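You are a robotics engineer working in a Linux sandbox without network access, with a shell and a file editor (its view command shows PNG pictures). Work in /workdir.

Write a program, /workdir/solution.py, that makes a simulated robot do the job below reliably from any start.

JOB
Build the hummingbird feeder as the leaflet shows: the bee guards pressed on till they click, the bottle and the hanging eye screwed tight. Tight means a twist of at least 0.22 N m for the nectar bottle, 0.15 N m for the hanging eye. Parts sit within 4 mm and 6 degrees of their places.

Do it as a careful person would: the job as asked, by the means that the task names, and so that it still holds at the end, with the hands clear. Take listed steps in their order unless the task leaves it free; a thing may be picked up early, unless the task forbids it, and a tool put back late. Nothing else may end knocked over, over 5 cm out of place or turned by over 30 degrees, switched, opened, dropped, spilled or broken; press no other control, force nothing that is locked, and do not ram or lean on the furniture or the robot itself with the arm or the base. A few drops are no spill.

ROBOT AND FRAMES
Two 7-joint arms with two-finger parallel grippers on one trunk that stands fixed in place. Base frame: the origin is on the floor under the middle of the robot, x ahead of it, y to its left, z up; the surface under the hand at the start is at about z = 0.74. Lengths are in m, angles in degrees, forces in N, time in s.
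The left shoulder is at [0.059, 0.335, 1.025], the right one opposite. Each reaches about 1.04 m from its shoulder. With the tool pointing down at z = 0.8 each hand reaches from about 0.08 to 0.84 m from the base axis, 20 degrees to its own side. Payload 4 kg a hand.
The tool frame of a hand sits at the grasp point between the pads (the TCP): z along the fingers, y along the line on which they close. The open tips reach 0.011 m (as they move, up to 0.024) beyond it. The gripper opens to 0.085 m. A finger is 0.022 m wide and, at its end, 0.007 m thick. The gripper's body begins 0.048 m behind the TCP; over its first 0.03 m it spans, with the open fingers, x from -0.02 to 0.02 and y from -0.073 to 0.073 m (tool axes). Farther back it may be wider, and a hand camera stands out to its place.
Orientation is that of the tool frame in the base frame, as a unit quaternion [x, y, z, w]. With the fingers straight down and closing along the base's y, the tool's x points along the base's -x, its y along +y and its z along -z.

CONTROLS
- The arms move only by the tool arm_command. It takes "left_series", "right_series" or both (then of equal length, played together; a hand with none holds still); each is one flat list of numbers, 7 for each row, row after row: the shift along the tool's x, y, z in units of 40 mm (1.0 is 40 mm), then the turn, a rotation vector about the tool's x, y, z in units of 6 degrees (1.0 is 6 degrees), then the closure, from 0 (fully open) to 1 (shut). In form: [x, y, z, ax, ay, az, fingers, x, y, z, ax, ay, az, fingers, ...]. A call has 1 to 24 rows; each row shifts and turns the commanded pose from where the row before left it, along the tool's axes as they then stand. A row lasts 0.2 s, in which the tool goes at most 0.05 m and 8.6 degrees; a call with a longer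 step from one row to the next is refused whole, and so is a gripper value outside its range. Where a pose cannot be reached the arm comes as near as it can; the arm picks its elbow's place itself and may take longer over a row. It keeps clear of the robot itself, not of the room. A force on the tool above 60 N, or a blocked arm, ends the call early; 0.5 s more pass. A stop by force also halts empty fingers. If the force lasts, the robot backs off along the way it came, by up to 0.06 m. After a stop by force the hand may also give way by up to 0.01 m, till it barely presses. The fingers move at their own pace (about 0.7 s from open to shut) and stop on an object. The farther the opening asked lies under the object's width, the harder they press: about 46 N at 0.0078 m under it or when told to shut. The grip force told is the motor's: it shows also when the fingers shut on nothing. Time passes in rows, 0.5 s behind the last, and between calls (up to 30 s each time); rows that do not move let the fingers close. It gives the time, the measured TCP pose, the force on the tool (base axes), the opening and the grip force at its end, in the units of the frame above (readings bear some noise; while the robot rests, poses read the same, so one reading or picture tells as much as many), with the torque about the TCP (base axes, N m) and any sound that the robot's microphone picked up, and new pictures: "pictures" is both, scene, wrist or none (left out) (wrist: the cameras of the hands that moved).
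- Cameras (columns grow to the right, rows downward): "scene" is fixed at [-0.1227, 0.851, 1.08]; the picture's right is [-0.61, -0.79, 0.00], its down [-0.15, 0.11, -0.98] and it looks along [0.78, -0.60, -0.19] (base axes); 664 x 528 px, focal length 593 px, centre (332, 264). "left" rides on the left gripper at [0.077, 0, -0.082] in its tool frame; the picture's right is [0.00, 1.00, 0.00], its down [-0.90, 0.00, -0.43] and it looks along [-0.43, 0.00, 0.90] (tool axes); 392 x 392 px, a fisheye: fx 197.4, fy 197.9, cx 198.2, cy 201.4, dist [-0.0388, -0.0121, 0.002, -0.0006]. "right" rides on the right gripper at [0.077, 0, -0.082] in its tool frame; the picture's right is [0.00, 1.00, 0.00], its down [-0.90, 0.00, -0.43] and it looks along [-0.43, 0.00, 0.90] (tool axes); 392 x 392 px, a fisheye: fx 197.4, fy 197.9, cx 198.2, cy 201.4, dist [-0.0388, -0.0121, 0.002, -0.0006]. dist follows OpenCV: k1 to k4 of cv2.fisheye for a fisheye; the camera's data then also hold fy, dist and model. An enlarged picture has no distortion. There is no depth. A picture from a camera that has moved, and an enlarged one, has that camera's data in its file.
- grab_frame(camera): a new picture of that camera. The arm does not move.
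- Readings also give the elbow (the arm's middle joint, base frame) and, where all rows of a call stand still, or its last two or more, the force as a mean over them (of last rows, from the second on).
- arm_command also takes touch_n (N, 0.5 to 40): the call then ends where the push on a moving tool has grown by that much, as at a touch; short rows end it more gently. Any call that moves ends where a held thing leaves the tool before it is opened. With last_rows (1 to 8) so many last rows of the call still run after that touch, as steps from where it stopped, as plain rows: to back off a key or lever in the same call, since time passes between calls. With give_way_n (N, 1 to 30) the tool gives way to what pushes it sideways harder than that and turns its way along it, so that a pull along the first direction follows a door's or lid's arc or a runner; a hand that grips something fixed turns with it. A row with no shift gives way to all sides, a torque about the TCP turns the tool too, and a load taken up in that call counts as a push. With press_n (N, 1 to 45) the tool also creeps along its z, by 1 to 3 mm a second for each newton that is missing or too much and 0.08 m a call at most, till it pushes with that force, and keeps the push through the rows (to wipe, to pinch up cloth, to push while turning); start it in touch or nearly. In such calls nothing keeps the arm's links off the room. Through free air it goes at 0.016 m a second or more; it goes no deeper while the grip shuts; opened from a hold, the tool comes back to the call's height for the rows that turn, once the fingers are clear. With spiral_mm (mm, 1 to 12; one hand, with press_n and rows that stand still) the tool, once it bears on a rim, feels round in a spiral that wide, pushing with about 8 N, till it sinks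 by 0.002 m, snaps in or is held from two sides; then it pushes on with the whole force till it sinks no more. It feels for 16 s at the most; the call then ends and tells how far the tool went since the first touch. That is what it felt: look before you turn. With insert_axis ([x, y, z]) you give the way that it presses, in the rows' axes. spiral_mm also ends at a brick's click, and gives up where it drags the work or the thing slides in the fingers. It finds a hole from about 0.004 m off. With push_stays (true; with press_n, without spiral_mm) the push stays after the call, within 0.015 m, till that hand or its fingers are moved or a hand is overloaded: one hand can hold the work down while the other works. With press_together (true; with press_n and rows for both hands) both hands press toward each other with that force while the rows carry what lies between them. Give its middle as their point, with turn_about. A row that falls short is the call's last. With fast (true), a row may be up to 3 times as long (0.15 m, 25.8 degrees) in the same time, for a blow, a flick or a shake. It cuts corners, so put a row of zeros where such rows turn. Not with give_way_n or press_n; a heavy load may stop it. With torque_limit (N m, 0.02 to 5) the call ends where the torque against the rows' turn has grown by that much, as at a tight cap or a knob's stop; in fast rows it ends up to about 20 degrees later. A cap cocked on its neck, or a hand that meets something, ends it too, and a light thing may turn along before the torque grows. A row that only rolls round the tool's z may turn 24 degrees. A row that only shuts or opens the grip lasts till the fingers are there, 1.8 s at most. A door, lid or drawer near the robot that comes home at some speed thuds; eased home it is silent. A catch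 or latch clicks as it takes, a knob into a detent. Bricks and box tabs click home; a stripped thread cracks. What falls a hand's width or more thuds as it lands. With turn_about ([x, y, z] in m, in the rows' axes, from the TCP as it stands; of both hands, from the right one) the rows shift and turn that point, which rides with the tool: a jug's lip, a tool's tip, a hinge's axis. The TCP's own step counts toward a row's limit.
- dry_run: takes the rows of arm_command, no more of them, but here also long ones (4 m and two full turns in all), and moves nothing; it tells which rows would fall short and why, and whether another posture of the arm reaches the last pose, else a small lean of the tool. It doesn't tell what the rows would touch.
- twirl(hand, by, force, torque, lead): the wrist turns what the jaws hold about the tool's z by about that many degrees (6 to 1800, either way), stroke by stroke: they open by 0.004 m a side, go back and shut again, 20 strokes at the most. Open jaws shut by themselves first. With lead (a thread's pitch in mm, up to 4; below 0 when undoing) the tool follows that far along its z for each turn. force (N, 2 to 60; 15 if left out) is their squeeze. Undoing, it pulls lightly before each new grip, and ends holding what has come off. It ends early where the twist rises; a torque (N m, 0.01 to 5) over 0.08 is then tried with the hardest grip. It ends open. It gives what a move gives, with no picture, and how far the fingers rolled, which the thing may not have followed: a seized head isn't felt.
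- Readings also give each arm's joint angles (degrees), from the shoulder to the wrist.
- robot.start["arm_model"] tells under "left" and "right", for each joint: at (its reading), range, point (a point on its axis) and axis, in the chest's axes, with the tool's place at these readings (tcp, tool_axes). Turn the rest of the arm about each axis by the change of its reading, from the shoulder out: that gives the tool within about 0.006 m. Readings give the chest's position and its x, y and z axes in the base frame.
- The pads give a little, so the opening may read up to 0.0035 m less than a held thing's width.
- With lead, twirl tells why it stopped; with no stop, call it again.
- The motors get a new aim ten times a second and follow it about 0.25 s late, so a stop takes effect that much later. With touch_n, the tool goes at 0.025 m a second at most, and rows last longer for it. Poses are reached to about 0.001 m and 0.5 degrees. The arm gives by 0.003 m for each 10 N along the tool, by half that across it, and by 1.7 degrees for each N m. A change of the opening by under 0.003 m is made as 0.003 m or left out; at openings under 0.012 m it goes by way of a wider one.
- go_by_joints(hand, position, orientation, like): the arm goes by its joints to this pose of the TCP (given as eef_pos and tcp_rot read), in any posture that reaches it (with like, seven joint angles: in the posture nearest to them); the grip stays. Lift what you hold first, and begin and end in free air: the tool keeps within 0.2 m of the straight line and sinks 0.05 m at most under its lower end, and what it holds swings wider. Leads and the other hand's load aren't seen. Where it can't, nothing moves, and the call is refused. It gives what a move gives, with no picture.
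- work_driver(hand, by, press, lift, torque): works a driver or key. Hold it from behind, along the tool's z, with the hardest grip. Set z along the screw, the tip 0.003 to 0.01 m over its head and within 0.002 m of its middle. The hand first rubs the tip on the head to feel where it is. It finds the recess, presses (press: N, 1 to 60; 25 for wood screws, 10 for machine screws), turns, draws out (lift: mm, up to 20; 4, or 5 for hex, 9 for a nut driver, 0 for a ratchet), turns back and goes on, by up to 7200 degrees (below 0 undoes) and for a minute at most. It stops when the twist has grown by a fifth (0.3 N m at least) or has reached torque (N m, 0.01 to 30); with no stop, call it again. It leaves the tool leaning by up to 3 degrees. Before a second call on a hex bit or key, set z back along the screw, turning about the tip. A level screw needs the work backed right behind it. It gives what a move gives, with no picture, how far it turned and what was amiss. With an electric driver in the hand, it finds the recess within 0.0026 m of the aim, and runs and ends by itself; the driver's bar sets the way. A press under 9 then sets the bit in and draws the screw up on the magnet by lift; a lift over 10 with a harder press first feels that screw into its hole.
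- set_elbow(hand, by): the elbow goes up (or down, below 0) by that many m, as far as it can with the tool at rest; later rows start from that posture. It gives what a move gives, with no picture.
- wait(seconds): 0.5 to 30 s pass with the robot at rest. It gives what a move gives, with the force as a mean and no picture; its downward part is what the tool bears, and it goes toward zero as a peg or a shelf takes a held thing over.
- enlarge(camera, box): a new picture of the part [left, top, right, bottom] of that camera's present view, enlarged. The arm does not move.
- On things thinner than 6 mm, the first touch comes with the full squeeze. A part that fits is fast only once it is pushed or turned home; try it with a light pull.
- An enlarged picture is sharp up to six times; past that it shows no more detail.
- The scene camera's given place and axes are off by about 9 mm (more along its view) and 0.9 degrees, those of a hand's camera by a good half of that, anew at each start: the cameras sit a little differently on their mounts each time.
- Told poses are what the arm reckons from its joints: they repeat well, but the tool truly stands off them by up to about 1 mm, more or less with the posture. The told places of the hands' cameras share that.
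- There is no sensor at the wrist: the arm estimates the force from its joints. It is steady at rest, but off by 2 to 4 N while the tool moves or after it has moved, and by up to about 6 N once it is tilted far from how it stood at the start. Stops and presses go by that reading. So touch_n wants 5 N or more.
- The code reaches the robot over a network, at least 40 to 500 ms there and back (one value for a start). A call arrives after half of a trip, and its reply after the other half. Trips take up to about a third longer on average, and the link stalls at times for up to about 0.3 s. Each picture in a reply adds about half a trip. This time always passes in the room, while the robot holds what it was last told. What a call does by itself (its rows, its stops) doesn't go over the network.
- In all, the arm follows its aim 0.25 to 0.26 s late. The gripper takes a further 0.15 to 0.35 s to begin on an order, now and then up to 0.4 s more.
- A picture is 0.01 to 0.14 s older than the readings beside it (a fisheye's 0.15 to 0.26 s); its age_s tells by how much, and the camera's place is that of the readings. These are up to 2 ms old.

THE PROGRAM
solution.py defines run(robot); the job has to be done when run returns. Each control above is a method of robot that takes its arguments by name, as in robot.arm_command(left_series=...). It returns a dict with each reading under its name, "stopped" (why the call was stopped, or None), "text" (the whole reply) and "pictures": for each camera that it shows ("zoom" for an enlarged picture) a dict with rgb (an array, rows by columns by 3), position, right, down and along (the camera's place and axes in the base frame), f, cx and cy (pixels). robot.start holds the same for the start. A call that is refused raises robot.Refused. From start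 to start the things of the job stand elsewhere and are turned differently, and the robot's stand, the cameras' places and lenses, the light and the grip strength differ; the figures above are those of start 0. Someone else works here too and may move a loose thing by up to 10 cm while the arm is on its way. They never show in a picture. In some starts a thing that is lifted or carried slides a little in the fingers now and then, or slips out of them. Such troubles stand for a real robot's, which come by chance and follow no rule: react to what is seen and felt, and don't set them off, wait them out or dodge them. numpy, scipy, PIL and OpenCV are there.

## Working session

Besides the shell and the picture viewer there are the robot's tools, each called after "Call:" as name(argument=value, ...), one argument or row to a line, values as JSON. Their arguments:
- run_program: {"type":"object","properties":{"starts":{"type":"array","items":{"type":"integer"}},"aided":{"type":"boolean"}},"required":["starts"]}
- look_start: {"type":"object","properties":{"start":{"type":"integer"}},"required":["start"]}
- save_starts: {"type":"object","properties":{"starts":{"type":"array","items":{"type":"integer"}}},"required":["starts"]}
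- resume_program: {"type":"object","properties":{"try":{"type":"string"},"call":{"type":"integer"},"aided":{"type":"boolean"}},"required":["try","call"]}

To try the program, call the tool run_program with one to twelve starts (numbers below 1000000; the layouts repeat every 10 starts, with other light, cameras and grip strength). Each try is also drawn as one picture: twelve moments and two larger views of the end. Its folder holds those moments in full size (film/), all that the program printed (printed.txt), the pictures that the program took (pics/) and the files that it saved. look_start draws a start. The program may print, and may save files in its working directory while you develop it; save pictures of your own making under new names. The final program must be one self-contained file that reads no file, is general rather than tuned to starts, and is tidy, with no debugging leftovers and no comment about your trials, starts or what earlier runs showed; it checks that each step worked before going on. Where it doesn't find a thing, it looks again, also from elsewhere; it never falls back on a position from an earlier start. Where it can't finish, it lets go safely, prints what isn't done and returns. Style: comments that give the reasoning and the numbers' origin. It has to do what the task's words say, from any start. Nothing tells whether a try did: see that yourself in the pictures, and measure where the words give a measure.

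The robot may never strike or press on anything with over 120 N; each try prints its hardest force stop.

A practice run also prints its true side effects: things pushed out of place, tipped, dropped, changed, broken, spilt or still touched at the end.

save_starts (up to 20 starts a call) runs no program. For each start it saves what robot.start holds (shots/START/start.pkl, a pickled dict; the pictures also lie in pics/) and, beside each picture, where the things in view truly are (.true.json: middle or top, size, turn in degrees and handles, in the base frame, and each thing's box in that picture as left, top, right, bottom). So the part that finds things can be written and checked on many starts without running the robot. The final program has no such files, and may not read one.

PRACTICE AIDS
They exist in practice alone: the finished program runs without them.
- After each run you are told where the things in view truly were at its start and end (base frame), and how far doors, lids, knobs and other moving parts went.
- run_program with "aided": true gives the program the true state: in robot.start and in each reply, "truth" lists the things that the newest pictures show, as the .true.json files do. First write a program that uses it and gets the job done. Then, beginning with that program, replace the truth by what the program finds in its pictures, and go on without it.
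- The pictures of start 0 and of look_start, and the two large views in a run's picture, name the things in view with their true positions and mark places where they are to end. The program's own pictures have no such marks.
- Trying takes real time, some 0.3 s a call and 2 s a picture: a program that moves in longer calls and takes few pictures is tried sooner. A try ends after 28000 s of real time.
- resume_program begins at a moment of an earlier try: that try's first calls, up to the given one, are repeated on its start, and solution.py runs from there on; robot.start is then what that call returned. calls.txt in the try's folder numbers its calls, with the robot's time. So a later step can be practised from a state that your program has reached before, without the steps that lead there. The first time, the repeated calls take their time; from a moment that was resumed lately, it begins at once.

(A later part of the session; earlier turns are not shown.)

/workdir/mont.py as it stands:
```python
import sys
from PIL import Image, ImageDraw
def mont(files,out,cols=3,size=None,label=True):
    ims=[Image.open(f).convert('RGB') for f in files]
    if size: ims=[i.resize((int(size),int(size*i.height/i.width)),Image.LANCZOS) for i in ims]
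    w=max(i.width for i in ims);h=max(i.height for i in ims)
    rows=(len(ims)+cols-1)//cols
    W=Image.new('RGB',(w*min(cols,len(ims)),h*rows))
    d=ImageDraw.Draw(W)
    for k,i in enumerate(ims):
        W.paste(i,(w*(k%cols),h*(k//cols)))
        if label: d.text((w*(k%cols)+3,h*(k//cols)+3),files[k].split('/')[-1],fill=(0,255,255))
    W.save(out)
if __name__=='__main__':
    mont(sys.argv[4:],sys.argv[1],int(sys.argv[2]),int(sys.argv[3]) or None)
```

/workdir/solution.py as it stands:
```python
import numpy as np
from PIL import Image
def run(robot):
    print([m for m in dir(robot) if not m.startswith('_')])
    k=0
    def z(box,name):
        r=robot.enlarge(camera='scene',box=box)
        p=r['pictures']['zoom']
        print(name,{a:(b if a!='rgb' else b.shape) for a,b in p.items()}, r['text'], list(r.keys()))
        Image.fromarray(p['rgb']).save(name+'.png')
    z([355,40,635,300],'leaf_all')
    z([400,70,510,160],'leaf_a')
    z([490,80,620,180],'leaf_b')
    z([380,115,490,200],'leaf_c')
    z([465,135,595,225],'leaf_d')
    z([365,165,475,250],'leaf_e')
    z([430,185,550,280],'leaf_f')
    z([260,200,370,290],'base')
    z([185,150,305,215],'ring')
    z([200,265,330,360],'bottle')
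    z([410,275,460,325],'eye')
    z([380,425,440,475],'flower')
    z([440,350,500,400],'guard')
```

View /workdir/pics/a.png

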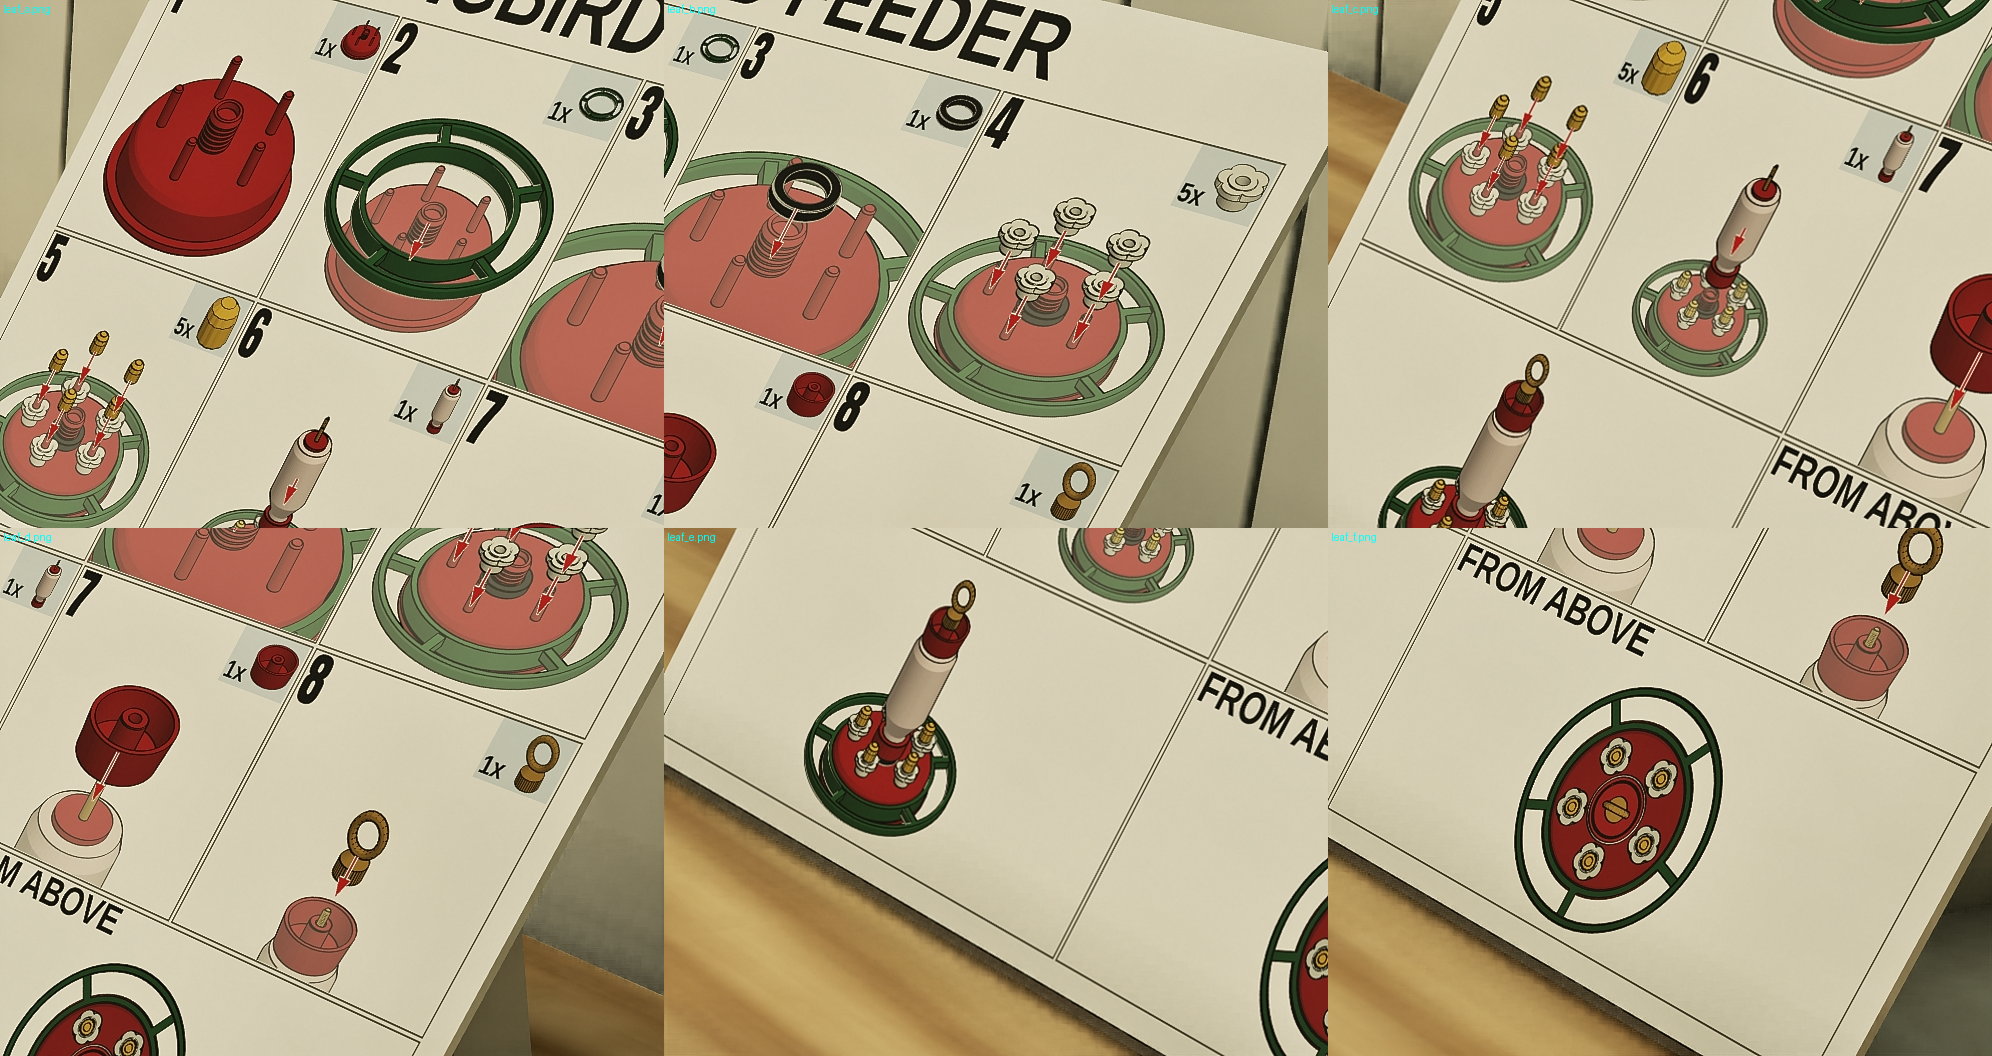

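View /workdir/pics/b.png

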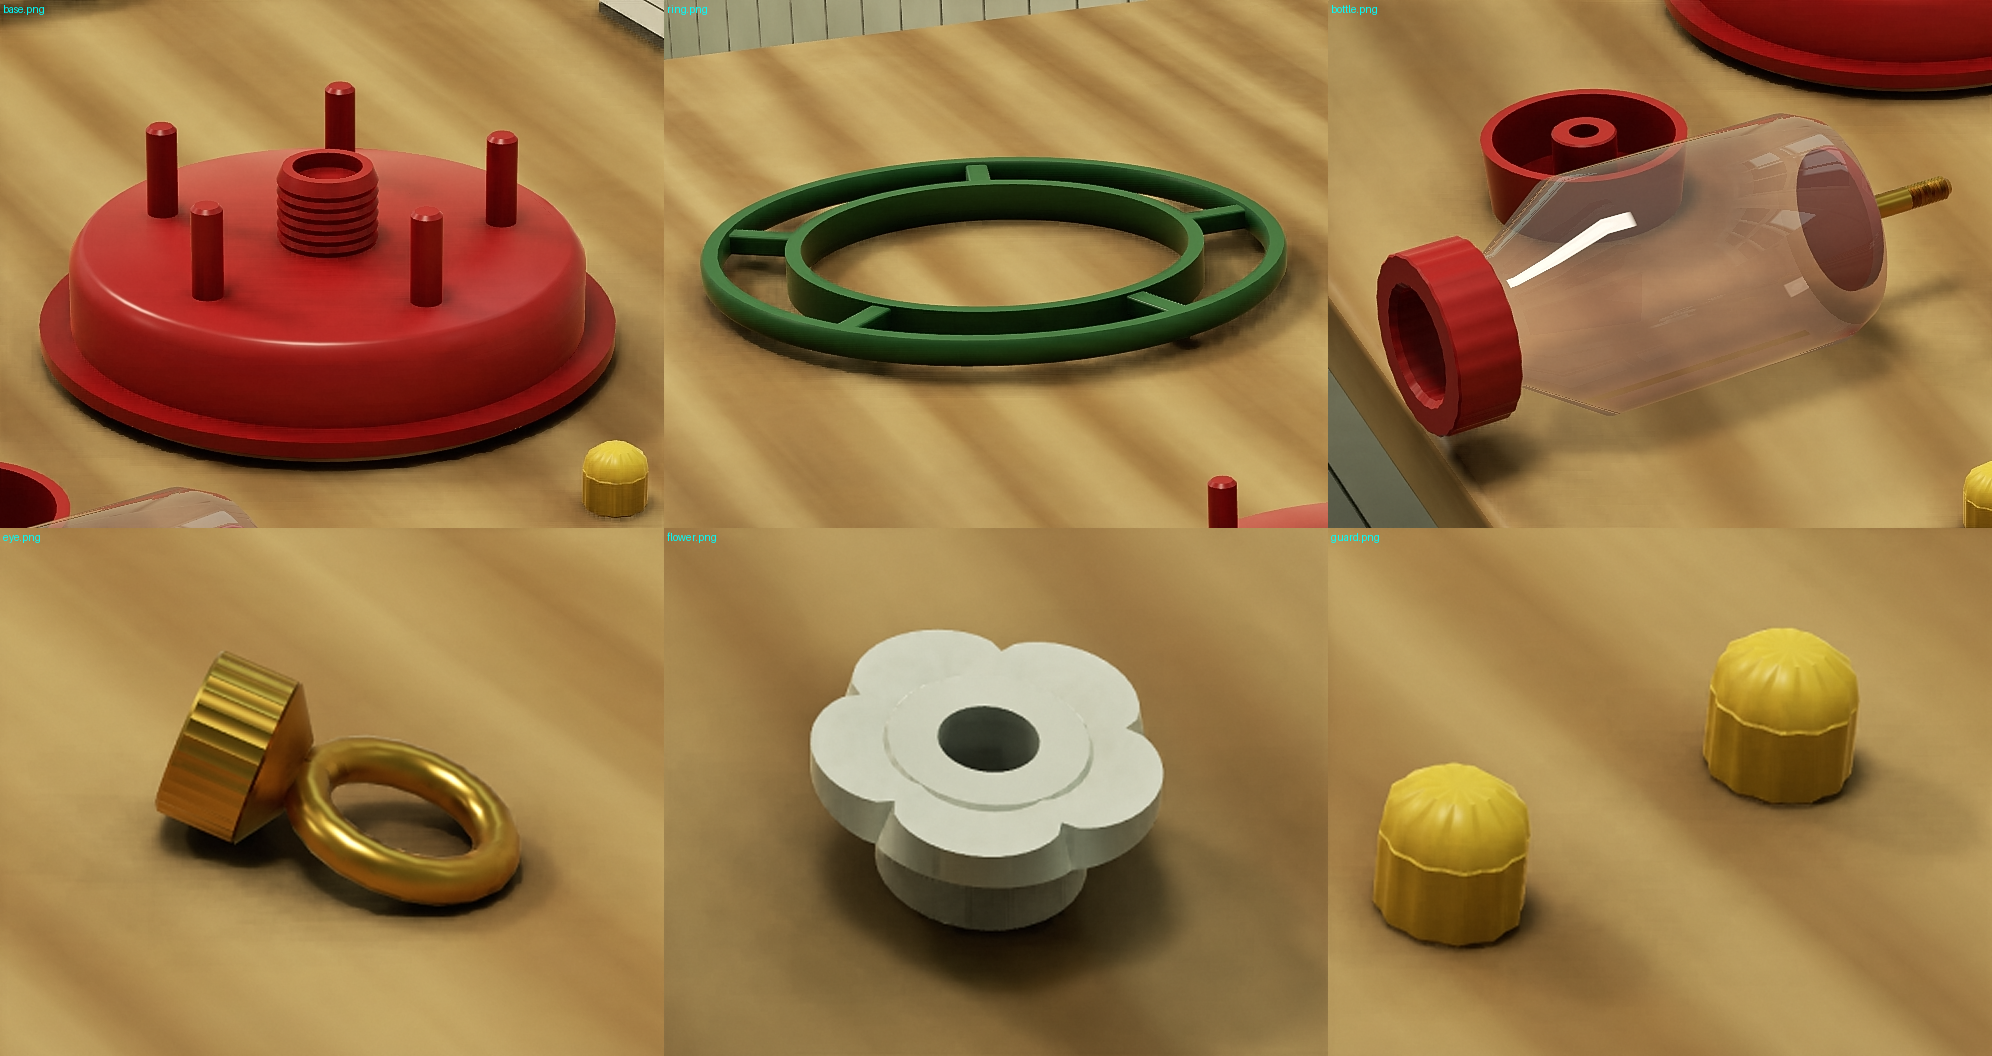

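```bash
cd /workdir && cat > truth.py <<'EOF'
import json,pickle,numpy as np
def things(i):
    T={}
    for c in ['scene','left','right']:
        for t in json.load(open(f'shots/{i}/pics/000_{c}.true.json'))['things']:
            T[(t['name'],tuple(t['centre']))]=t
    return [T[k] for k in sorted(T)]
EOF
python3 -c "
from truth import *
for i in range(10):
    a,b=things(i),things(i+10)
    A=[t for t in a if t['name']=='feeder base'][0];B=[t for t in b if t['name']=='feeder base'][0]
    print(i,A['centre'],A['yaw'],B['centre'],B['yaw'],B['foot_top_z'], [t['centre'] for t in b if t['name']=='nectar bottle'])
    d=pickle.load(open(f'shots/{i}/start.pkl','rb'));print('   ',d['chest position'],d['left_joint angles'],d['right_joint angles'])
m=d['arm_model']['left'];P=np.array(m['point']);print(np.linalg.norm(P[3]-P[1]),np.linalg.norm(P[5]-P[3]),np.linalg.norm(np.array(m['tcp'])-P[5]))
"
mkdir -p dev; cat > dev/probe1.py <<'EOF'
import numpy as np, time, pickle
from PIL import Image
from scipy.spatial.transform import Rotation as Rot
def run(robot):
    st={'r':robot.start}
    def pose(h):
        r=st['r'];return np.array(r[h+'_eef_pos']),Rot.from_quat(r[h+'_tcp_rot']).as_matrix()
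    def call(name,**k):
        t=time.time();r=getattr(robot,name)(**k)
        if 'clock' in r: st['r']=r
        print(name,'real %.2f'%(time.time()-t),'clock',r.get('clock'),r['stopped'])
        return r
    def move(h,p1,R1,g=0,**k):
        p0,R0=pose(h);rv=Rot.from_matrix(R0.T@R1).as_rotvec()
        n=int(np.ceil(max(np.linalg.norm(p1-p0)/0.045,np.degrees(np.linalg.norm(rv))/8,1)))
        rows=[]
        for i in range(n):
            Ri=R0@Rot.from_rotvec(rv*i/n).as_matrix()
            rows.append(list(Ri.T@(p1-p0)/n/0.04)+list(np.degrees(rv)/n/6)+[g])
        for i in range(0,n,24):
            r=call('arm_command',**{h+'_series':[float(x) for x in np.ravel(rows[i:i+24])]},**k)
        p,R=pose(h)
        print('  err mm',np.round((p-p1)*1000,2),'deg',np.round(np.degrees(Rot.from_matrix(R1.T@R).as_rotvec()),2),r[h+'_joint angles'],r[h+'_wrist_force'],r[h+'_torque'],r[h+'_opening'])
        return r
    D=np.diag([-1.,1,-1])
    def Rz(a): return Rot.from_euler('z',a,degrees=True).as_matrix()
    h='left'
    r=move(h,np.array([0.55,0.25,1.0]),Rz(20)@D);print(r['text'])
    r=move(h,np.array([0.55,0.25,1.0]),Rz(0)@D)
    r=call('arm_command',left_series=[0,0,0,0,0,0,0]);print(pose(h)[0])
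    r=call('arm_command',left_series=[0,0,0,0,0,0,0]);print(pose(h)[0])
    r=call('dry_run',left_series=[0,0,0,0,0,-30,0]);print(r)
    r=call('dry_run',left_series=[0,0,0,0,0,30,0]);print(r)
    r=call('dry_run',left_series=[-7,0,0,0,0,0,0]);print(r)
    r=move(h,np.array([0.55,0.25,1.0]),Rz(90)@D)
    r=move(h,np.array([0.55,0.25,1.0]),Rz(0)@D)
    r=move(h,np.array([0.72,0.257,0.86]),Rz(0)@D,pictures='wrist')
    pickle.dump(r,open('r1.pkl','wb'))
    for i,b in enumerate([[0,0,392,392],[100,100,300,300],[160,230,240,310],[165,170,231,236]]):
        r=call('enlarge',camera='left',box=b);p=r['pictures']['zoom'];print(r['text'],{a:(b if a!='rgb' else b.shape) for a,b in p.items()},r.keys())
        Image.fromarray(p['rgb']).save(f'z{i}.png')
    r=call('grab_frame',camera='left');print(r['text'],r.keys());Image.fromarray(r['pictures']['left']['rgb']).save('g.png')
    for g in [0.2,0.4,0.6,0.8,0.9,1.0,0.5,0]:
        r=call('arm_command',left_series=[0,0,0,0,0,0,g]);print(g,r['left_opening'],r['left_finger_force'])
    r=call('wait',seconds=10);print(r['text'])
EOF
cp dev/probe1.py solution.py
```

```text
0 [0.72, 0.257, 0.767] 91.0 [0.72, 0.257, 0.767] 91.0 [0.74, 0.794] [[0.58, 0.196, 0.769]]
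    [-0.0001, -0.0001, 1.0249] [-8.9, 29.6, -43.9, 79.1, 20.4, 79.2, 145.1] [-11.8, 32.2, -48.6, 82.9, 24.4, 75.8, 141.6]
1 [0.626, 0.237, 0.767] -2.0 [0.626, 0.237, 0.767] -2.0 [0.74, 0.794] [[0.843, 0.014, 0.769]]
    [-0.0001, -0.0001, 1.0248] [-4.6, 14.7, -35.9, 85.0, 8.6, 83.1, 148.5] [-14.4, 16.3, -47.7, 89.3, 12.2, 79.7, 145.7]
2 [0.749, 0.257, 0.767] 78.0 [0.749, 0.257, 0.767] 78.0 [0.74, 0.794] [[0.607, 0.267, 0.769]]
    [0.0002, 0.0001, 1.0246] [-26.8, 43.1, -71.4, 81.5, 40.6, 83.8, 136.3] [-9.7, 30.4, -47.6, 75.9, 22.1, 83.0, 143.5]
3 [0.748, 0.215, 0.767] 87.0 [0.748, 0.215, 0.767] 87.0 [0.74, 0.794] [[0.769, 0.032, 0.769]]
    [0.0001, -0.0, 1.0249] [37.2, 34.4, 61.9, 83.6, -30.4, 79.9, -154.3] [-2.6, 20.7, -41.7, 85.0, 13.8, 79.6, 140.2]
4 [0.756, 0.242, 0.767] 43.0 [0.756, 0.242, 0.767] 43.0 [0.74, 0.794] [[0.484, 0.154, 0.769]]
    [-0.0002, -0.0, 1.0247] [0.7, 9.4, -21.8, 90.5, 3.5, 80.8, 157.2] [4.8, 19.1, -32.8, 78.6, 10.2, 85.3, 143.0]
5 [0.686, 0.282, 0.767] -66.0 [0.686, 0.282, 0.767] -66.0 [0.74, 0.794] [[0.693, 0.093, 0.769]]
    [-0.0001, -0.0, 1.0248] [-16.9, 19.1, -35.0, 88.4, 11.2, 76.1, 160.8] [-10.4, 17.1, -45.7, 85.3, 12.3, 82.7, 144.4]
6 [0.672, 0.134, 0.767] 6.0 [0.672, 0.134, 0.767] 6.0 [0.74, 0.794] [[0.528, -0.04, 0.769]]
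    [-0.0001, 0.0001, 1.0248] [12.2, 20.9, -26.6, 78.1, 9.4, 83.0, 141.6] [-42.8, 32.7, -82.1, 85.7, 32.4, 89.4, 141.8]
7 [0.749, 0.142, 0.767] 24.0 [0.749, 0.142, 0.767] 24.0 [0.74, 0.794] [[0.764, -0.29, 0.769]]
    [-0.0001, 0.0, 1.0248] [-13.3, 27.6, -41.0, 89.2, 18.8, 70.3, 149.1] [-21.6, 32.3, -57.8, 87.0, 27.8, 76.1, 141.0]
8 [0.714, 0.18, 0.767] -113.0 [0.714, 0.18, 0.767] -113.0 [0.74, 0.794] [[0.751, -0.004, 0.769]]
    [-0.0, -0.0, 1.0248] [-5.0, 29.5, -40.2, 76.0, 18.8, 81.1, 145.6] [-39.7, 34.0, -80.4, 86.0, 33.5, 87.9, 139.7]
9 [0.69, 0.2, 0.767] -90.0 [0.69, 0.2, 0.767] -90.0 [0.74, 0.794] [[0.726, 0.041, 0.769]]
    [0.0, -0.0001, 1.0248] [-15.1, 30.2, -48.4, 85.8, 23.0, 74.3, 144.3] [7.7, 20.0, -31.0, 77.3, 10.1, 85.4, 142.0]
0.4207760687111376 0.31443622564838175 0.30950016155084636
```

Call:
run_program(
  starts=[0],
  aided=true,
)

```text
start 0: the program ran to its end; ended at 37 s after 24 calls; force stops 0; side effects: none; picture: runs/003_start0/film.png
truly, at the start (base frame, m): feeder base middle [0.72, 0.257, 0.767], turned 91.0 degrees; perch ring middle [0.74, 0.492, 0.747], turned -136.0 degrees; gasket middle [0.534, 0.274, 0.743], turned 100.0 degrees; feeder flower middle [0.585, 0.01, 0.747], turned 26.0 degrees; feeder flower middle [0.715, -0.046, 0.747], turned 58.0 degrees; feeder flower middle [0.66, -0.252, 0.747], turned 138.0 degrees; feeder flower middle [0.551, -0.096, 0.747], turned 89.0 degrees; feeder flower middle [0.691, -0.178, 0.747], turned -15.0 degrees; ant moat middle [0.706, 0.077, 0.75], turned -106.0 degrees; bee guard middle [0.521, -0.144, 0.747], turned -50.0 degrees; bee guard middle [0.51, 0.224, 0.747], turned 60.0 degrees; bee guard middle [0.817, -0.051, 0.747], turned 140.0 degrees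; bee guard middle [0.763, -0.11, 0.747], turned 180.0 degrees; bee guard middle [0.497, 0.055, 0.747], turned -147.0 degrees; nectar bottle middle [0.58, 0.196, 0.769], turned -86.0 degrees; hanging eye middle [0.636, -0.054, 0.748], turned -54.0 degrees
truly, at the end (base frame, m): feeder base middle [0.72, 0.257, 0.767], turned 91.0 degrees; perch ring middle [0.74, 0.492, 0.747], turned -136.0 degrees; gasket middle [0.534, 0.274, 0.743], turned 100.0 degrees; feeder flower middle [0.585, 0.01, 0.747], turned 26.0 degrees; feeder flower middle [0.715, -0.046, 0.747], turned 58.0 degrees; feeder flower middle [0.66, -0.252, 0.747], turned 138.0 degrees; feeder flower middle [0.551, -0.096, 0.747], turned 89.0 degrees; feeder flower middle [0.691, -0.178, 0.747], turned -15.0 degrees; ant moat middle [0.706, 0.077, 0.75], turned -106.0 degrees; bee guard middle [0.521, -0.144, 0.747], turned -50.0 degrees; bee guard middle [0.51, 0.224, 0.747], turned 60.0 degrees; bee guard middle [0.817, -0.051, 0.747], turned 140.0 degrees; bee guard middle [0.763, -0.11, 0.747], turned 180.0 degrees; bee guard middle [0.497, 0.055, 0.747], turned -147.0 degrees; nectar bottle middle [0.58, 0.196, 0.769], turned -86.0 degrees; hanging eye middle [0.636, -0.054, 0.748], turned -54.0 degrees
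 -0.0012]), 'down': array([ 0.9031, -0.0012,  0.4294]), 'along': array([ 0.4294, -0.0018, -0.9031]), 'f': 306.2, 'cx': 191.3, 'cy': 199.3, 'age_s': 0.217, 'rgb': (392, 392, 3)} dict_keys(['stopped', 'text', '1.55 times; it has an f, cx and cy of its own', 'truth', 'pictures'])
enlarge real 1.35 clock None None
4.06 times; it has an f, cx and cy of its own {'position': array([0.6431, 0.2575, 0.9413]), 'right': array([ 0.0019,  1.    , -0.0013]), 'down': array([ 0.903 , -0.0012,  0.4296]), 'along': array([ 0.4296, -0.0019, -0.903 ]), 'f': 801.3, 'cx': 187.2, 'cy': -116.7, 'age_s': 0.219, 'rgb': (392, 392, 3)} dict_keys(['stopped', 'text', '4.06 times; it has an f, cx and cy of its own', 'truth', 'pictures'])
enlarge real 1.48 clock None None
5.81 times; it has an f, cx and cy of its own {'position': array([0.6431, 0.2575, 0.9414]), 'right': array([ 0.0019,  1.    , -0.0013]), 'down': array([ 0.903 , -0.0011,  0.4296]), 'along': array([ 0.4296, -0.0019, -0.903 ]), 'f': 1146.9, 'cx': 197.3, 'cy': 186.2, 'age_s': 0.211, 'rgb': (392, 392, 3)} dict_keys(['stopped', 'text', '5.81 times; it has an f, cx and cy of its own', 'truth', 'pictures'])
grab_frame real 1.89 clock None None
taken dict_keys(['stopped', 'text', 'taken', 'truth', 'pictures'])
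arm_command real 3.90 clock 16.3 None
0.2 0.0684 0.0
arm_command real 2.35 clock 17.6 None
0.4 0.0513 0.1
arm_command real 2.52 clock 19.1 None
0.6 0.0345 0.0
arm_command real 3.03 clock 20.4 None
0.8 0.0171 0.1
arm_command real 2.12 clock 21.7 None
0.9 0.0087 0.1
arm_command real 2.23 clock 23.0 None
1.0 0.0 36.8
arm_command real 2.61 clock 24.5 None
0.5 0.0429 0.1
arm_command real 4.43 clock 26.6 None
0 0.0852 0.1
wait real 17.03 clock 37.3 None
clock: 37.3
left_eef_pos: [0.7195, 0.2574, 0.8599]
left_tcp_rot: [-0.004, 1.0, 0.0, -0.001]
left_wrist_force: [-1.7, -1.0, 0.0]
left_mean force: [-1.66, -0.93, 0.04]
left_torque: [0.13, -0.31, -0.01]
left_opening: 0.0852
left_finger_force: 0.1
left_joint angles: [-4.6, 62.5, -34.9, 44.4, 31.0, 79.8, 160.1]
left_elbow: [0.4301, 0.366, 1.2219]
right_eef_pos: [0.5098, -0.1881, 0.9988]
right_tcp_rot: [0.0, 1.0, 0.0, 0.0]
right_wrist_force: [-0.3, -0.1, -0.2]
right_mean force: [-0.21, -0.06, -0.24]
right_torque: [0.01, -0.03, 0.01]
right_opening: 0.0852
right_finger_force: 0.0
right_joint angles: [-11.8, 32.2, -48.6, 82.9, 24.4, 75.8, 141.6]
right_elbow: [0.274, -0.3822, 1.3829]
chest position: [-0.0001, -0.0001, 1.0249]
chest axes: [[1.0, 0.0, 0.0], [0.0, 1.0, 0.0], [0.0, 0.0, 1.0]]
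```

```bash
cd /workdir; d=$(ls -d runs/* | tail -1); cut -c1-700 $d/printed.txt; python3 mont.py pics/a.png 3 0 $d/z*.png $d/g.png
```

```text
arm_command real 2.48 clock 1.2 None
  err mm [0.4 0.2 0.1] deg [-0.04  0.23 -0.04] [-12.7, 32.6, -37.5, 77.5, 19.6, 76.6, 135.1] [-1.6, 0.7, 2.3] [-0.08, -0.38, -0.04] 0.0852
clock: 1.2
left_eef_pos: [0.5504, 0.2502, 1.0001]
left_tcp_rot: [-0.174, 0.985, 0.0, -0.002]
left_wrist_force: [-1.6, 0.7, 2.3]
left_torque: [-0.08, -0.38, -0.04]
left_opening: 0.0852
left_finger_force: 0.0
left_joint angles: [-12.7, 32.6, -37.5, 77.5, 19.6, 76.6, 135.1]
left_elbow: [0.2768, 0.3859, 1.381]
right_eef_pos: [0.5098, -0.1882, 0.9989]
right_tcp_rot: [0.0, 1.0, 0.0, 0.0]
right_wrist_force: [-0.1, 0.1, 0.1]
right_torque: [-0.02, 0.0, 0.08]
right_opening: 0.0852
right_finger_force: 0.0
right_joint angles: [-11.8, 32.2, -48.6, 82.9, 24.4, 75.7, 141.6]
right_elbow: [0.274, -0.3822, 1.3829]
left joints allow a turn about the tool's z of: [70.0, -360.0]
chest position: [-0.0001, -0.0001, 1.0249]
chest axes: [[1.0, 0.0, 0.0], [0.0, 1.0, 0.0], [0.0, 0.0, 1.0]]
arm_command real 2.79 clock 2.5 None
  err mm [-0.4 -0.4 -0.2] deg [-0.11 -0.23 -0.11] [-15.1, 33.6, -42.4, 78.0, 22.7, 76.8, 152.4] [-0.7, 0.9, 2.6] [-0.01, -0.22, -0.06] 0.0852
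arm_command real 2.01 clock 3.4 None
[0.5496 0.2496 0.9998]
arm_command real 1.85 clock 4.3 None
[0.5496 0.2496 0.9998]
dry_run real 0.46 clock None None
{'stopped': None, 'text': 'every row is in reach', 'every row is in reach': '', 'truth': [{'name': 'feeder base', 'centre': [0.72, 0.257, 0.767], 'size': [0.148, 0.148, 0.054], 'yaw': 91.0, 'tilt': 0, 'foot_top_z': [0.74, 0.794]}, {'name': 'perch ring', 'centre': [0.74, 0.492, 0.747], 'size': [0.203, 0.203, 0.014], 'yaw': -136.0, 'tilt': 0, 'foot_top_z': [0.74, 0.754]}, {'name': 'gasket', 'centre': [0.534, 0.274, 0.743], 'size': [0.04, 0.04, 0.006], 'yaw': 100.0, 'tilt': 0, 'foot_top_z': [0.74, 0.746]}, {'name': 'feeder flower', 'centre': [0.585, 0.01, 0.747], 'size': [0.032, 0.03, 0.014], 'yaw': 26.0, 'tilt': 0, 'foot_top_z': [0.74, 0.754]}, {'name': 'feeder flower', 'centre': [0.715, -0.04
dry_run real 1.13 clock None None
{'stopped': None, 'text': 'left hand would fall short: row 1 (row 1: joint 6, 7 at its end (1 is at the shoulder); short by 0.002 m and 121.0 degrees; another posture of the arm reaches the last pose)', 'left hand would fall short': 'row 1 (row 1: joint 6, 7 at its end (1 is at the shoulder); short by 0.002 m and 121.0 degrees; another posture of the arm reaches the last pose)', 'truth': [{'name': 'feeder base', 'centre': [0.72, 0.257, 0.767], 'size': [0.148, 0.148, 0.054], 'yaw': 91.0, 'tilt': 0, 'foot_top_z': [0.74, 0.794]}, {'name': 'perch ring', 'centre': [0.74, 0.492, 0.747], 'size': [0.203, 0.203, 0.014], 'yaw': -136.0, 'tilt': 0, 'foot_top_z': [0.74, 0.754]}, {'name': 'gasket', 'centr
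dry_run real 1.06 clock None None
{'stopped': None, 'text': 'left hand would fall short: row 1 (row 1: joint 4 at its end (1 is at the shoulder); short by 0.094 m and 0.0 degrees; no clear posture reaches the last pose from here; it does with the tool turned by [0.0, -30.0, 0.0] degrees about the base axes)', 'left hand would fall short': 'row 1 (row 1: joint 4 at its end (1 is at the shoulder); short by 0.094 m and 0.0 degrees; no clear posture reaches the last pose from here; it does with the tool turned by [0.0, -30.0, 0.0] degrees about the base axes)', 'truth': [{'name': 'feeder base', 'centre': [0.72, 0.257, 0.767], 'size': [0.148, 0.148, 0.054], 'yaw': 91.0, 'tilt': 0, 'foot_top_z': [0.74, 0.794]}, {'name': 'perch rin
arm_command real 8.77 clock 7.9 None
  err mm [-0.3 -0.5  0.3] deg [0.   0.16 0.16] [-3.6, 29.2, -20.9, 78.2, 10.2, 74.4, 72.6] [-1.1, -0.4, -0.1] [-0.01, -0.35, 0.02] 0.0852
arm_command real 6.99 clock 11.0 None
  err mm [-0.6  0.3  0.3] deg [0.   0.   0.23] [-15.2, 33.7, -42.5, 77.7, 22.6, 77.2, 152.8] [-1.7, 0.0, 0.0] [-0.02, -0.25, -0.02] 0.0852
arm_command real 4.63 clock 12.7 None
  err mm [-0.1  0.2 -0.2] deg [0.   0.34 0.11] [-4.4, 62.8, -35.0, 43.7, 31.1, 80.4, 160.8] [-1.8, -1.4, 0.0] [0.13, -0.37, -0.03] 0.0852
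enlarge real 1.38 clock None None
0.46 times; it has an f, cx and cy of its own {'position': array([0.6432, 0.2575, 0.9411]), 'right': array([ 2.2e-03,  1.0e+00, -7.0e-04]), 'down': array([ 0.9035, -0.0016,  0.4285]), 'along': array([ 0.4285, -0.0016, -0.9035]), 'f': 91.4, 'cx': 195.8, 'cy': 195.8, 'age_s': 0.229, 'rgb': (392, 392, 3)} dict_keys(['stopped', 'text', '0.46 times; it has an f, cx and cy of its own', 'truth', 'pictures'])
enlarge real 1.77 clock None None
1.55 times; it has an f, cx and cy of its own {'position': array([0.6431, 0.2576, 0.9412]), 'right': array([ 0.0019,  1.    , -0.0012]), 'down': array([ 0.9031, -0.0012,  0.4294]), 'along': array([ 0.4294, -0.0018, -0.9031]), 'f': 306.2, 'cx': 191.3, 'cy': 199.3, 'age_s': 0.217, 'rgb': (392, 392, 3)} dict_keys(['stopped', 'text', '1.55 times; it has an f, cx and cy of its own', 'truth', 'pictures'])
enlarge real 1.35 clock None None
4.06 times; it has an f, cx and cy of its own {'position': array([0.6431, 0.2575, 0.9413]), 'right': array([ 0.0019,  1.    , -0.0013]), 'down': array([ 0.903 , -0.0012,  0.4296]), 'along': array([ 0.4296, -0.0019, -0.903 ]), 'f': 801.3, 'cx': 187.2, 'cy': -116.7, 'age_s': 0.219, 'rgb': (392, 392, 3)} dict_keys(['stopped', 'text', '4.06 times; it has an f, cx and cy of its own', 'truth', 'pictures'])
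enlarge real 1.48 clock None None
5.81 times; it has an f, cx and cy of its own {'position': array([0.6431, 0.2575, 0.9414]), 'right': array([ 0.0019,  1.    , -0.0013]), 'down': array([ 0.903 , -0.0011,  0.4296]), 'along': array([ 0.4296, -0.0019, -0.903 ]), 'f': 1146.9, 'cx': 197.3, 'cy': 186.2, 'age_s': 0.211, 'rgb': (392, 392, 3)} dict_keys(['stopped', 'text', '5.81 times; it has an f, cx and cy of its own', 'truth', 'pictures'])
grab_frame real 1.89 clock None None
taken dict_keys(['stopped', 'text', 'taken', 'truth', 'pictures'])
arm_command real 3.90 clock 16.3 None
0.2 0.0684 0.0
arm_command real 2.35 clock 17.6 None
0.4 0.0513 0.1
arm_command real 2.52 clock 19.1 None
0.6 0.0345 0.0
arm_command real 3.03 clock 20.4 None
0.8 0.0171 0.1
arm_command real 2.12 clock 21.7 None
0.9 0.0087 0.1
arm_command real 2.23 clock 23.0 None
1.0 0.0 36.8
arm_command real 2.61 clock 24.5 None
0.5 0.0429 0.1
arm_command real 4.43 clock 26.6 None
0 0.0852 0.1
wait real 17.03 clock 37.3 None
clock: 37.3
left_eef_pos: [0.7195, 0.2574, 0.8599]
left_tcp_rot: [-0.004, 1.0, 0.0, -0.001]
left_wrist_force: [-1.7, -1.0, 0.0]
left_mean force: [-1.66, -0.93, 0.04]
left_torque: [0.13, -0.31, -0.01]
left_opening: 0.0852
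left_finger_force: 0.1
left_joint angles: [-4.6, 62.5, -34.9, 44.4, 31.0, 79.8, 160.1]
left_elbow: [0.4301, 0.366, 1.2219]
right_eef_pos: [0.5098, -0.1881, 0.9988]
right_tcp_rot: [0.0, 1.0, 0.0, 0.0]
right_wrist_force: [-0.3, -0.1, -0.2]
right_mean force: [-0.21, -0.06, -0.24]
right_torque: [0.01, -0.03, 0.01]
right_opening: 0.0852
right_finger_force: 0.0
right_joint angles: [-11.8, 32.2, -48.6, 82.9, 24.4, 75.8, 141.6]
right_elbow: [0.274, -0.3822, 1.3829]
chest position: [-0.0001, -0.0001, 1.0249]
chest axes: [[1.0, 0.0, 0.0], [0.0, 1.0, 0.0], [0.0, 0.0, 1.0]]
```

View /workdir/pics/a.png

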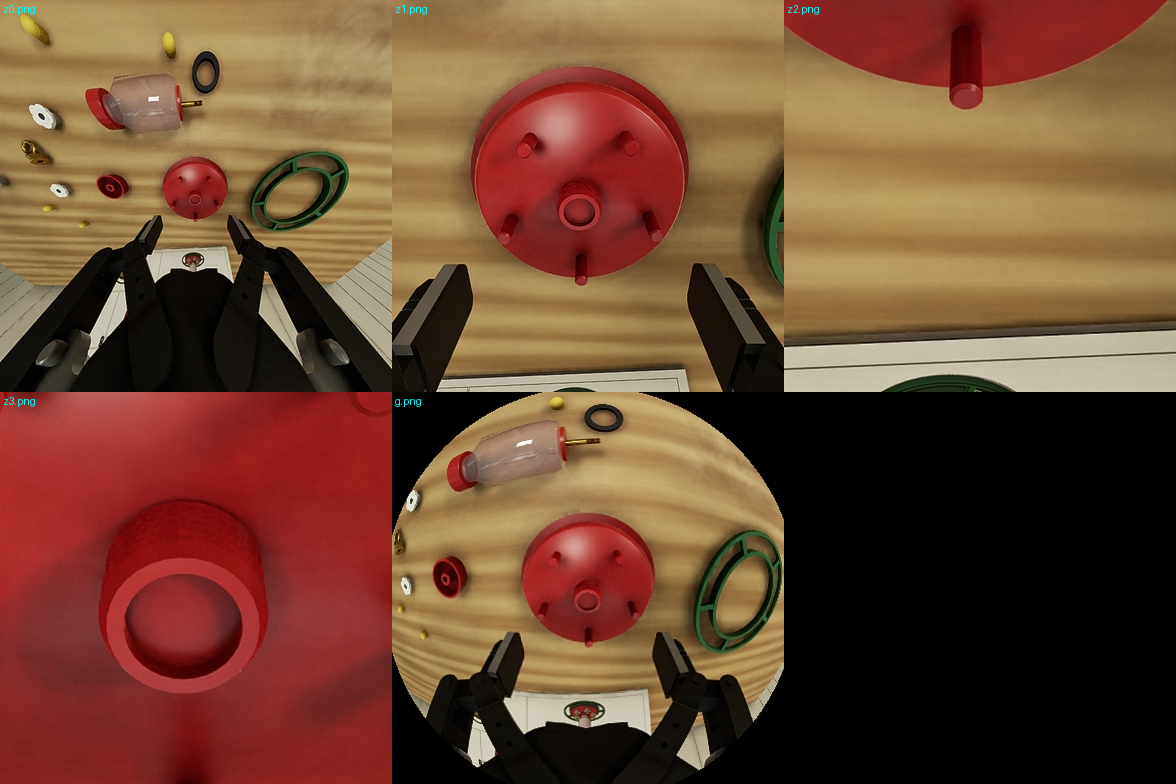

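```bash
cd /workdir && cat runs/003_start0/calls.txt | cut -c1-200 | head -8; ls runs/003_start0/pics; python3 -c "
import pickle
r=pickle.load(open('runs/003_start0/r1.pkl','rb'));print(r.keys());print(r['truth'][0], len(r['truth']))"
```

```text
1 1.2 s arm_command
2 2.5 s arm_command
3 3.4 s arm_command
4 4.3 s arm_command
5 4.5 s dry_run
6 4.7 s dry_run
7 4.8 s dry_run
8 7.9 s arm_command
000_left.json
000_left.png
000_right.json
000_right.png
000_scene.json
000_scene.png
011_left.json
011_left.png
012_zoom.json
012_zoom.png
014_zoom.json
014_zoom.png
015_zoom.json
015_zoom.png
016_zoom.json
016_zoom.png
017_left.json
017_left.png
dict_keys(['stopped', 'text', 'clock', 'left_eef_pos', 'left_tcp_rot', 'left_wrist_force', 'left_torque', 'left_opening', 'left_finger_force', 'left_joint angles', 'left_elbow', 'right_eef_pos', 'right_tcp_rot', 'right_wrist_force', 'right_torque', 'right_opening', 'right_finger_force', 'right_joint angles', 'right_elbow', "left joints allow a turn about the tool's z of", 'chest position', 'chest axes', 'truth', 'pictures'])
{'name': 'feeder base', 'centre': [0.72, 0.257, 0.767], 'size': [0.148, 0.148, 0.054], 'yaw': 91.0, 'tilt': 0, 'foot_top_z': [0.74, 0.794]} 16
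```

```bash
cd /workdir && python3 -c "
import pickle,numpy as np
from scipy.spatial.transform import Rotation as Rot
o=[];a=[]
for i in range(20):
    d=pickle.load(open(f'shots/{i}/start.pkl','rb'))
    for h in ['left','right']:
        R=Rot.from_quat(d[h+'_tcp_rot']).as_matrix();c=d['pictures'][h]
        o.append(R.T@(c['position']-d[h+'_eef_pos']));a.append(np.r_[R.T@c['along'],R.T@c['right']])
        if h=='left' and i in (0,5,11): print(c['f'],c['cx'],c['cy'],c['dist'])
print(np.mean(o,0),np.std(o,0),np.mean(a,0),np.std(a,0))
import json
for n in ['012','014','015','016']: print(open(f'runs/003_start0/pics/{n}_zoom.json').read())
import cv2
K=np.array([[197.4,0,198.2],[0,197.9,201.4],[0,0,1]]);D=np.array([-0.0388,-0.0121,0.002,-0.0006])
for b in [[100,100,300,300],[160,230,240,310],[165,170,231,236]]:
    P=np.array([[b[0],b[1]],[b[2],b[1]],[b[2],b[3]],[b[0],b[3]],[(b[0]+b[2])/2,b[1]],[(b[0]+b[2])/2,b[3]],[b[0],(b[1]+b[3])/2],[b[2],(b[1]+b[3])/2]],float)
    print(np.round(cv2.fisheye.undistortPoints(P[None],K,D)[0],4).tolist())
for f,cx,cy in [(306.2,191.3,199.3),(801.3,187.2,-116.7),(1146.9,197.3,186.2)]: print(-cx/f,(392-cx)/f,-cy/f,(392-cy)/f)
"
cat > dev/core0.py <<'EOF'
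import numpy as np, time, pickle, cv2
from PIL import Image
from scipy.spatial.transform import Rotation as Rot
def rot(axis,deg): return Rot.from_euler(axis,deg,degrees=True).as_matrix()
DOWN=np.diag([1.,-1,-1])
def aim(psi,tilt=0,roll=0): return rot('z',psi)@rot('x',roll)@rot('y',-tilt)@DOWN
SH={'left':np.array([0.059,0.335,1.025]),'right':np.array([0.059,-0.335,1.025])}
def heading(h,p): return np.degrees(np.arctan2(p[1]-SH[h][1],p[0]-SH[h][0]))
def tip(w): return 0.0104+np.sqrt(0.05715**2-(w/2-0.0049)**2)-0.043
class B:
    def __init__(s,robot):
        s.robot=robot;s.r=robot.start;s.n=0;s.log=[];s.truth=robot.start.get('truth');s.t0=time.time()
        s.g={h:(0 if s.r[h+'_opening']>0.084 else 1-s.r[h+'_opening']/0.0852 if s.r[h+'_finger_force']<5 else 1) for h in SH}
    def pose(s,h): return np.array(s.r[h+'_eef_pos']),Rot.from_quat(s.r[h+'_tcp_rot']).as_matrix()
    def call(s,name,**k):
        r=getattr(s.robot,name)(**k)
        if 'clock' in r: s.r=r
        if r.get('truth'): s.truth=r['truth']
        return r
    def tell(s,h,tag=''):
        r=s.r
        known=('clock','left_','right_','chest')
        extra=[l for l in r['text'].split('\n') if not l.startswith(known) and 'joints allow' not in l]
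        print(f"[{r['clock']:.1f}] {tag} {h} p={r[h+'_eef_pos']} F={r[h+'_wrist_force']} T={r[h+'_torque']} w={r[h+'_opening']} gf={r[h+'_finger_force']} q={r[h+'_joint angles']} stop={r['stopped']}",extra)
    def rows(s,h,way,g,step=0.048,turn=8.4):
        p0,R0=s.pose(h);rows=[]
        for p1,R1 in way:
            p1=np.array(p1,float);rv=Rot.from_matrix(R0.T@R1).as_rotvec()
            n=int(np.ceil(max(np.linalg.norm(p1-p0)/step,np.degrees(np.linalg.norm(rv))/turn,1)))
            for i in range(n):
                Ri=R0@Rot.from_rotvec(rv*i/n).as_matrix()
                rows.append(list(Ri.T@(p1-p0)/n/0.04)+list(np.degrees(rv)/n/6)+[g])
            p0,R0=p1,R1
        return rows
    def move(s,h,*way,w=None,tag='',step=0.048,turn=8.4,**k):
        if w is not None: s.g[h]=float(np.clip(1-w/0.0855,0,1))
        if k.get('fast'): step,turn=step*2,turn*2.5
        rows=s.rows(h,way,s.g[h],step,turn)
        for i in range(0,len(rows),24):
            r=s.call('arm_command',**{h+'_series':[float(x) for x in np.ravel(rows[i:i+24])]},**k)
            if r['stopped']: break
        s.tell(h,tag);return r
    def raw(s,h,rows,tag='',**k):
        r=s.call('arm_command',**{h+'_series':[float(x) for row in rows for x in list(row)+[s.g[h]]]},**k);s.tell(h,tag);return r
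    def grip(s,h,w,tag='grip'):
        s.g[h]=float(np.clip(1-w/0.0855,0,1));return s.raw(h,[[0]*6],tag)
    def keep(s,name,pic,h=None):
        s.n+=1;fn=f'{s.n:03d}_{name}'
        Image.fromarray(pic['rgb']).save(fn+'.png')
        pickle.dump(dict(pic={a:b for a,b in pic.items() if a!='rgb'},hand=h,truth=s.truth,read={a:b for a,b in s.r.items() if a not in('pictures','truth','arm_model')}),open(fn+'.pkl','wb'))
    def fish(s,h,name):
        s.keep(name,s.call('grab_frame',camera=h)['pictures'][h],h)
    def tile(s,h,u,v,half,name):
        P=np.array([[u-half,v],[u+half,v],[u,v-half],[u,v+half]])
        r=np.linalg.norm(P,axis=1)+1e-9;t=np.arctan(r);td=t*(1-0.0388*t**2-0.0121*t**4+0.002*t**6-0.0006*t**8)
        Q=P*(td/r)[:,None]*[197.4,197.9]+[198.2,201.4]
        box=[Q[0,0],Q[2,1],Q[1,0],Q[3,1]]
        p=s.call('enlarge',camera=h,box=[int(round(np.clip(x,0,392))) for x in box])['pictures']['zoom'];s.keep(name,p,h);return p
    def zoom(s,h,X,rad,name):
        if h=='scene':
            c=s.scene;d=np.array(X)-c['position'];z=d@c['along'];u=c['cx']+c['f']*(d@c['right'])/z;v=c['cy']+c['f']*(d@c['down'])/z;k=c['f']*rad/z
            try:
                p=s.call('enlarge',camera='scene',box=[int(u-k*1.25),int(v-k),int(u+k*1.25),int(v+k)])['pictures']['zoom'];s.keep(name,p,h)
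            except s.robot.Refused as e: print(e)
            return
        p,R=s.pose(h);C=p+R@[0.077,0,-0.082];A=R@np.array([[0,1,0],[-0.9026,0,-0.4305],[-0.4305,0,0.9026]]).T
        d=A.T@(np.array(X)-C);return s.tile(h,d[0]/d[2],d[1]/d[2],rad*np.linalg.norm(d)/d[2]**2,name)
    def find(s,name,near=None):
        T=[t for t in s.truth if t['name']==name]
        if near is not None: T.sort(key=lambda t:np.linalg.norm(np.array(t['centre'][:2])-near[:2]))
        return T[0]
    def home(s,h,p,R,like):
        r=s.call('go_by_joints',hand=h,position=[float(x) for x in p],orientation=[float(x) for x in Rot.from_matrix(R).as_quat()],like=like);s.tell(h,'joints')
EOF
cat > dev/probe2.py <<'EOF'
def run(robot):
    b=B(robot);print('t0',time.time())
    for h,ys in (('left',(0.42,0.14)),('right',(-0.36,-0.1))):
        b.home(h,[0.46,ys[0],1.04],aim(0,25),[0,10,0,90,0,55,0])
        for y in ys:
            if y!=ys[0]: b.move(h,([0.46,y,1.04],aim(0,25)))
            b.fish(h,'sv_fish')
            b.tile(h,0,-0.5,0.75,'sv_one')
            for u in (-0.38,0.38):
                for v in (-0.15,-0.9): b.tile(h,u,v,0.42,'sv_tile')
        b.move(h,([0.46,ys[0],1.04],aim(0,25)))
    print('t1',time.time(),b.r['clock'])
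EOF
cat dev/core0.py dev/probe2.py > solution.py
```

```text
197.4 198.2 201.4 [-0.0388 -0.0121  0.002  -0.0006]
197.4 198.2 201.4 [-0.0388 -0.0121  0.002  -0.0006]
197.4 198.2 201.4 [-0.0388 -0.0121  0.002  -0.0006]
[ 7.67142262e-02  7.02987432e-05 -8.17211350e-02] [0.00063016 0.00062903 0.00099102] [-4.30336284e-01  2.08214196e-04  9.02675713e-01  1.74804901e-04
  1.00000060e+00 -1.57634024e-04] [1.05651436e-03 1.32462137e-03 5.10603258e-04 1.05375010e-03
 2.53396017e-06 1.28064563e-03]
{"position": [0.6432, 0.2575, 0.9411], "right": [0.0022, 1.0, -0.0007], "down": [0.9035, -0.0016, 0.4285], "along": [0.4285, -0.0016, -0.9035], "f": 91.4, "cx": 195.8, "cy": 195.8, "age_s": 0.229}
{"position": [0.6431, 0.2576, 0.9412], "right": [0.0019, 1.0, -0.0012], "down": [0.9031, -0.0012, 0.4294], "along": [0.4294, -0.0018, -0.9031], "f": 306.2, "cx": 191.3, "cy": 199.3, "age_s": 0.217}
{"position": [0.6431, 0.2575, 0.9413], "right": [0.0019, 1.0, -0.0013], "down": [0.903, -0.0012, 0.4296], "along": [0.4296, -0.0019, -0.903], "f": 801.3, "cx": 187.2, "cy": -116.7, "age_s": 0.219}
{"position": [0.6431, 0.2575, 0.9414], "right": [0.0019, 1.0, -0.0013], "down": [0.903, -0.0011, 0.4296], "along": [0.4296, -0.0019, -0.903], "f": 1146.9, "cx": 197.3, "cy": 186.2, "age_s": 0.211}
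[[-0.6255, -0.6443], [0.6551, -0.6509], [0.6499, 0.6279], [-0.6207, 0.6216], [0.0101, -0.5702], [0.0101, 0.551], [-0.5499, -0.0078], [0.5748, -0.0079]]
[[-0.1978, 0.1478], [0.2171, 0.1482], [0.2449, 0.6346], [-0.223, 0.6324], [0.0092, 0.1457], [0.0103, 0.6215], [-0.2059, 0.3687], [0.2259, 0.3699]]
[[-0.1716, -0.1619], [0.1695, -0.1619], [0.1699, 0.1787], [-0.172, 0.1788], [-0.001, -0.1602], [-0.001, 0.1769], [-0.17, 0.0082], [0.1679, 0.0082]]
-0.6247550620509471 0.6554539516655781 -0.6508817766165905 0.6293272370999347
-0.23362036690378135 0.2555846749032822 0.1456383377012355 0.634843379508299
-0.17202894759787252 0.16976196704159036 -0.16235068445374484 0.17944023018571803
```

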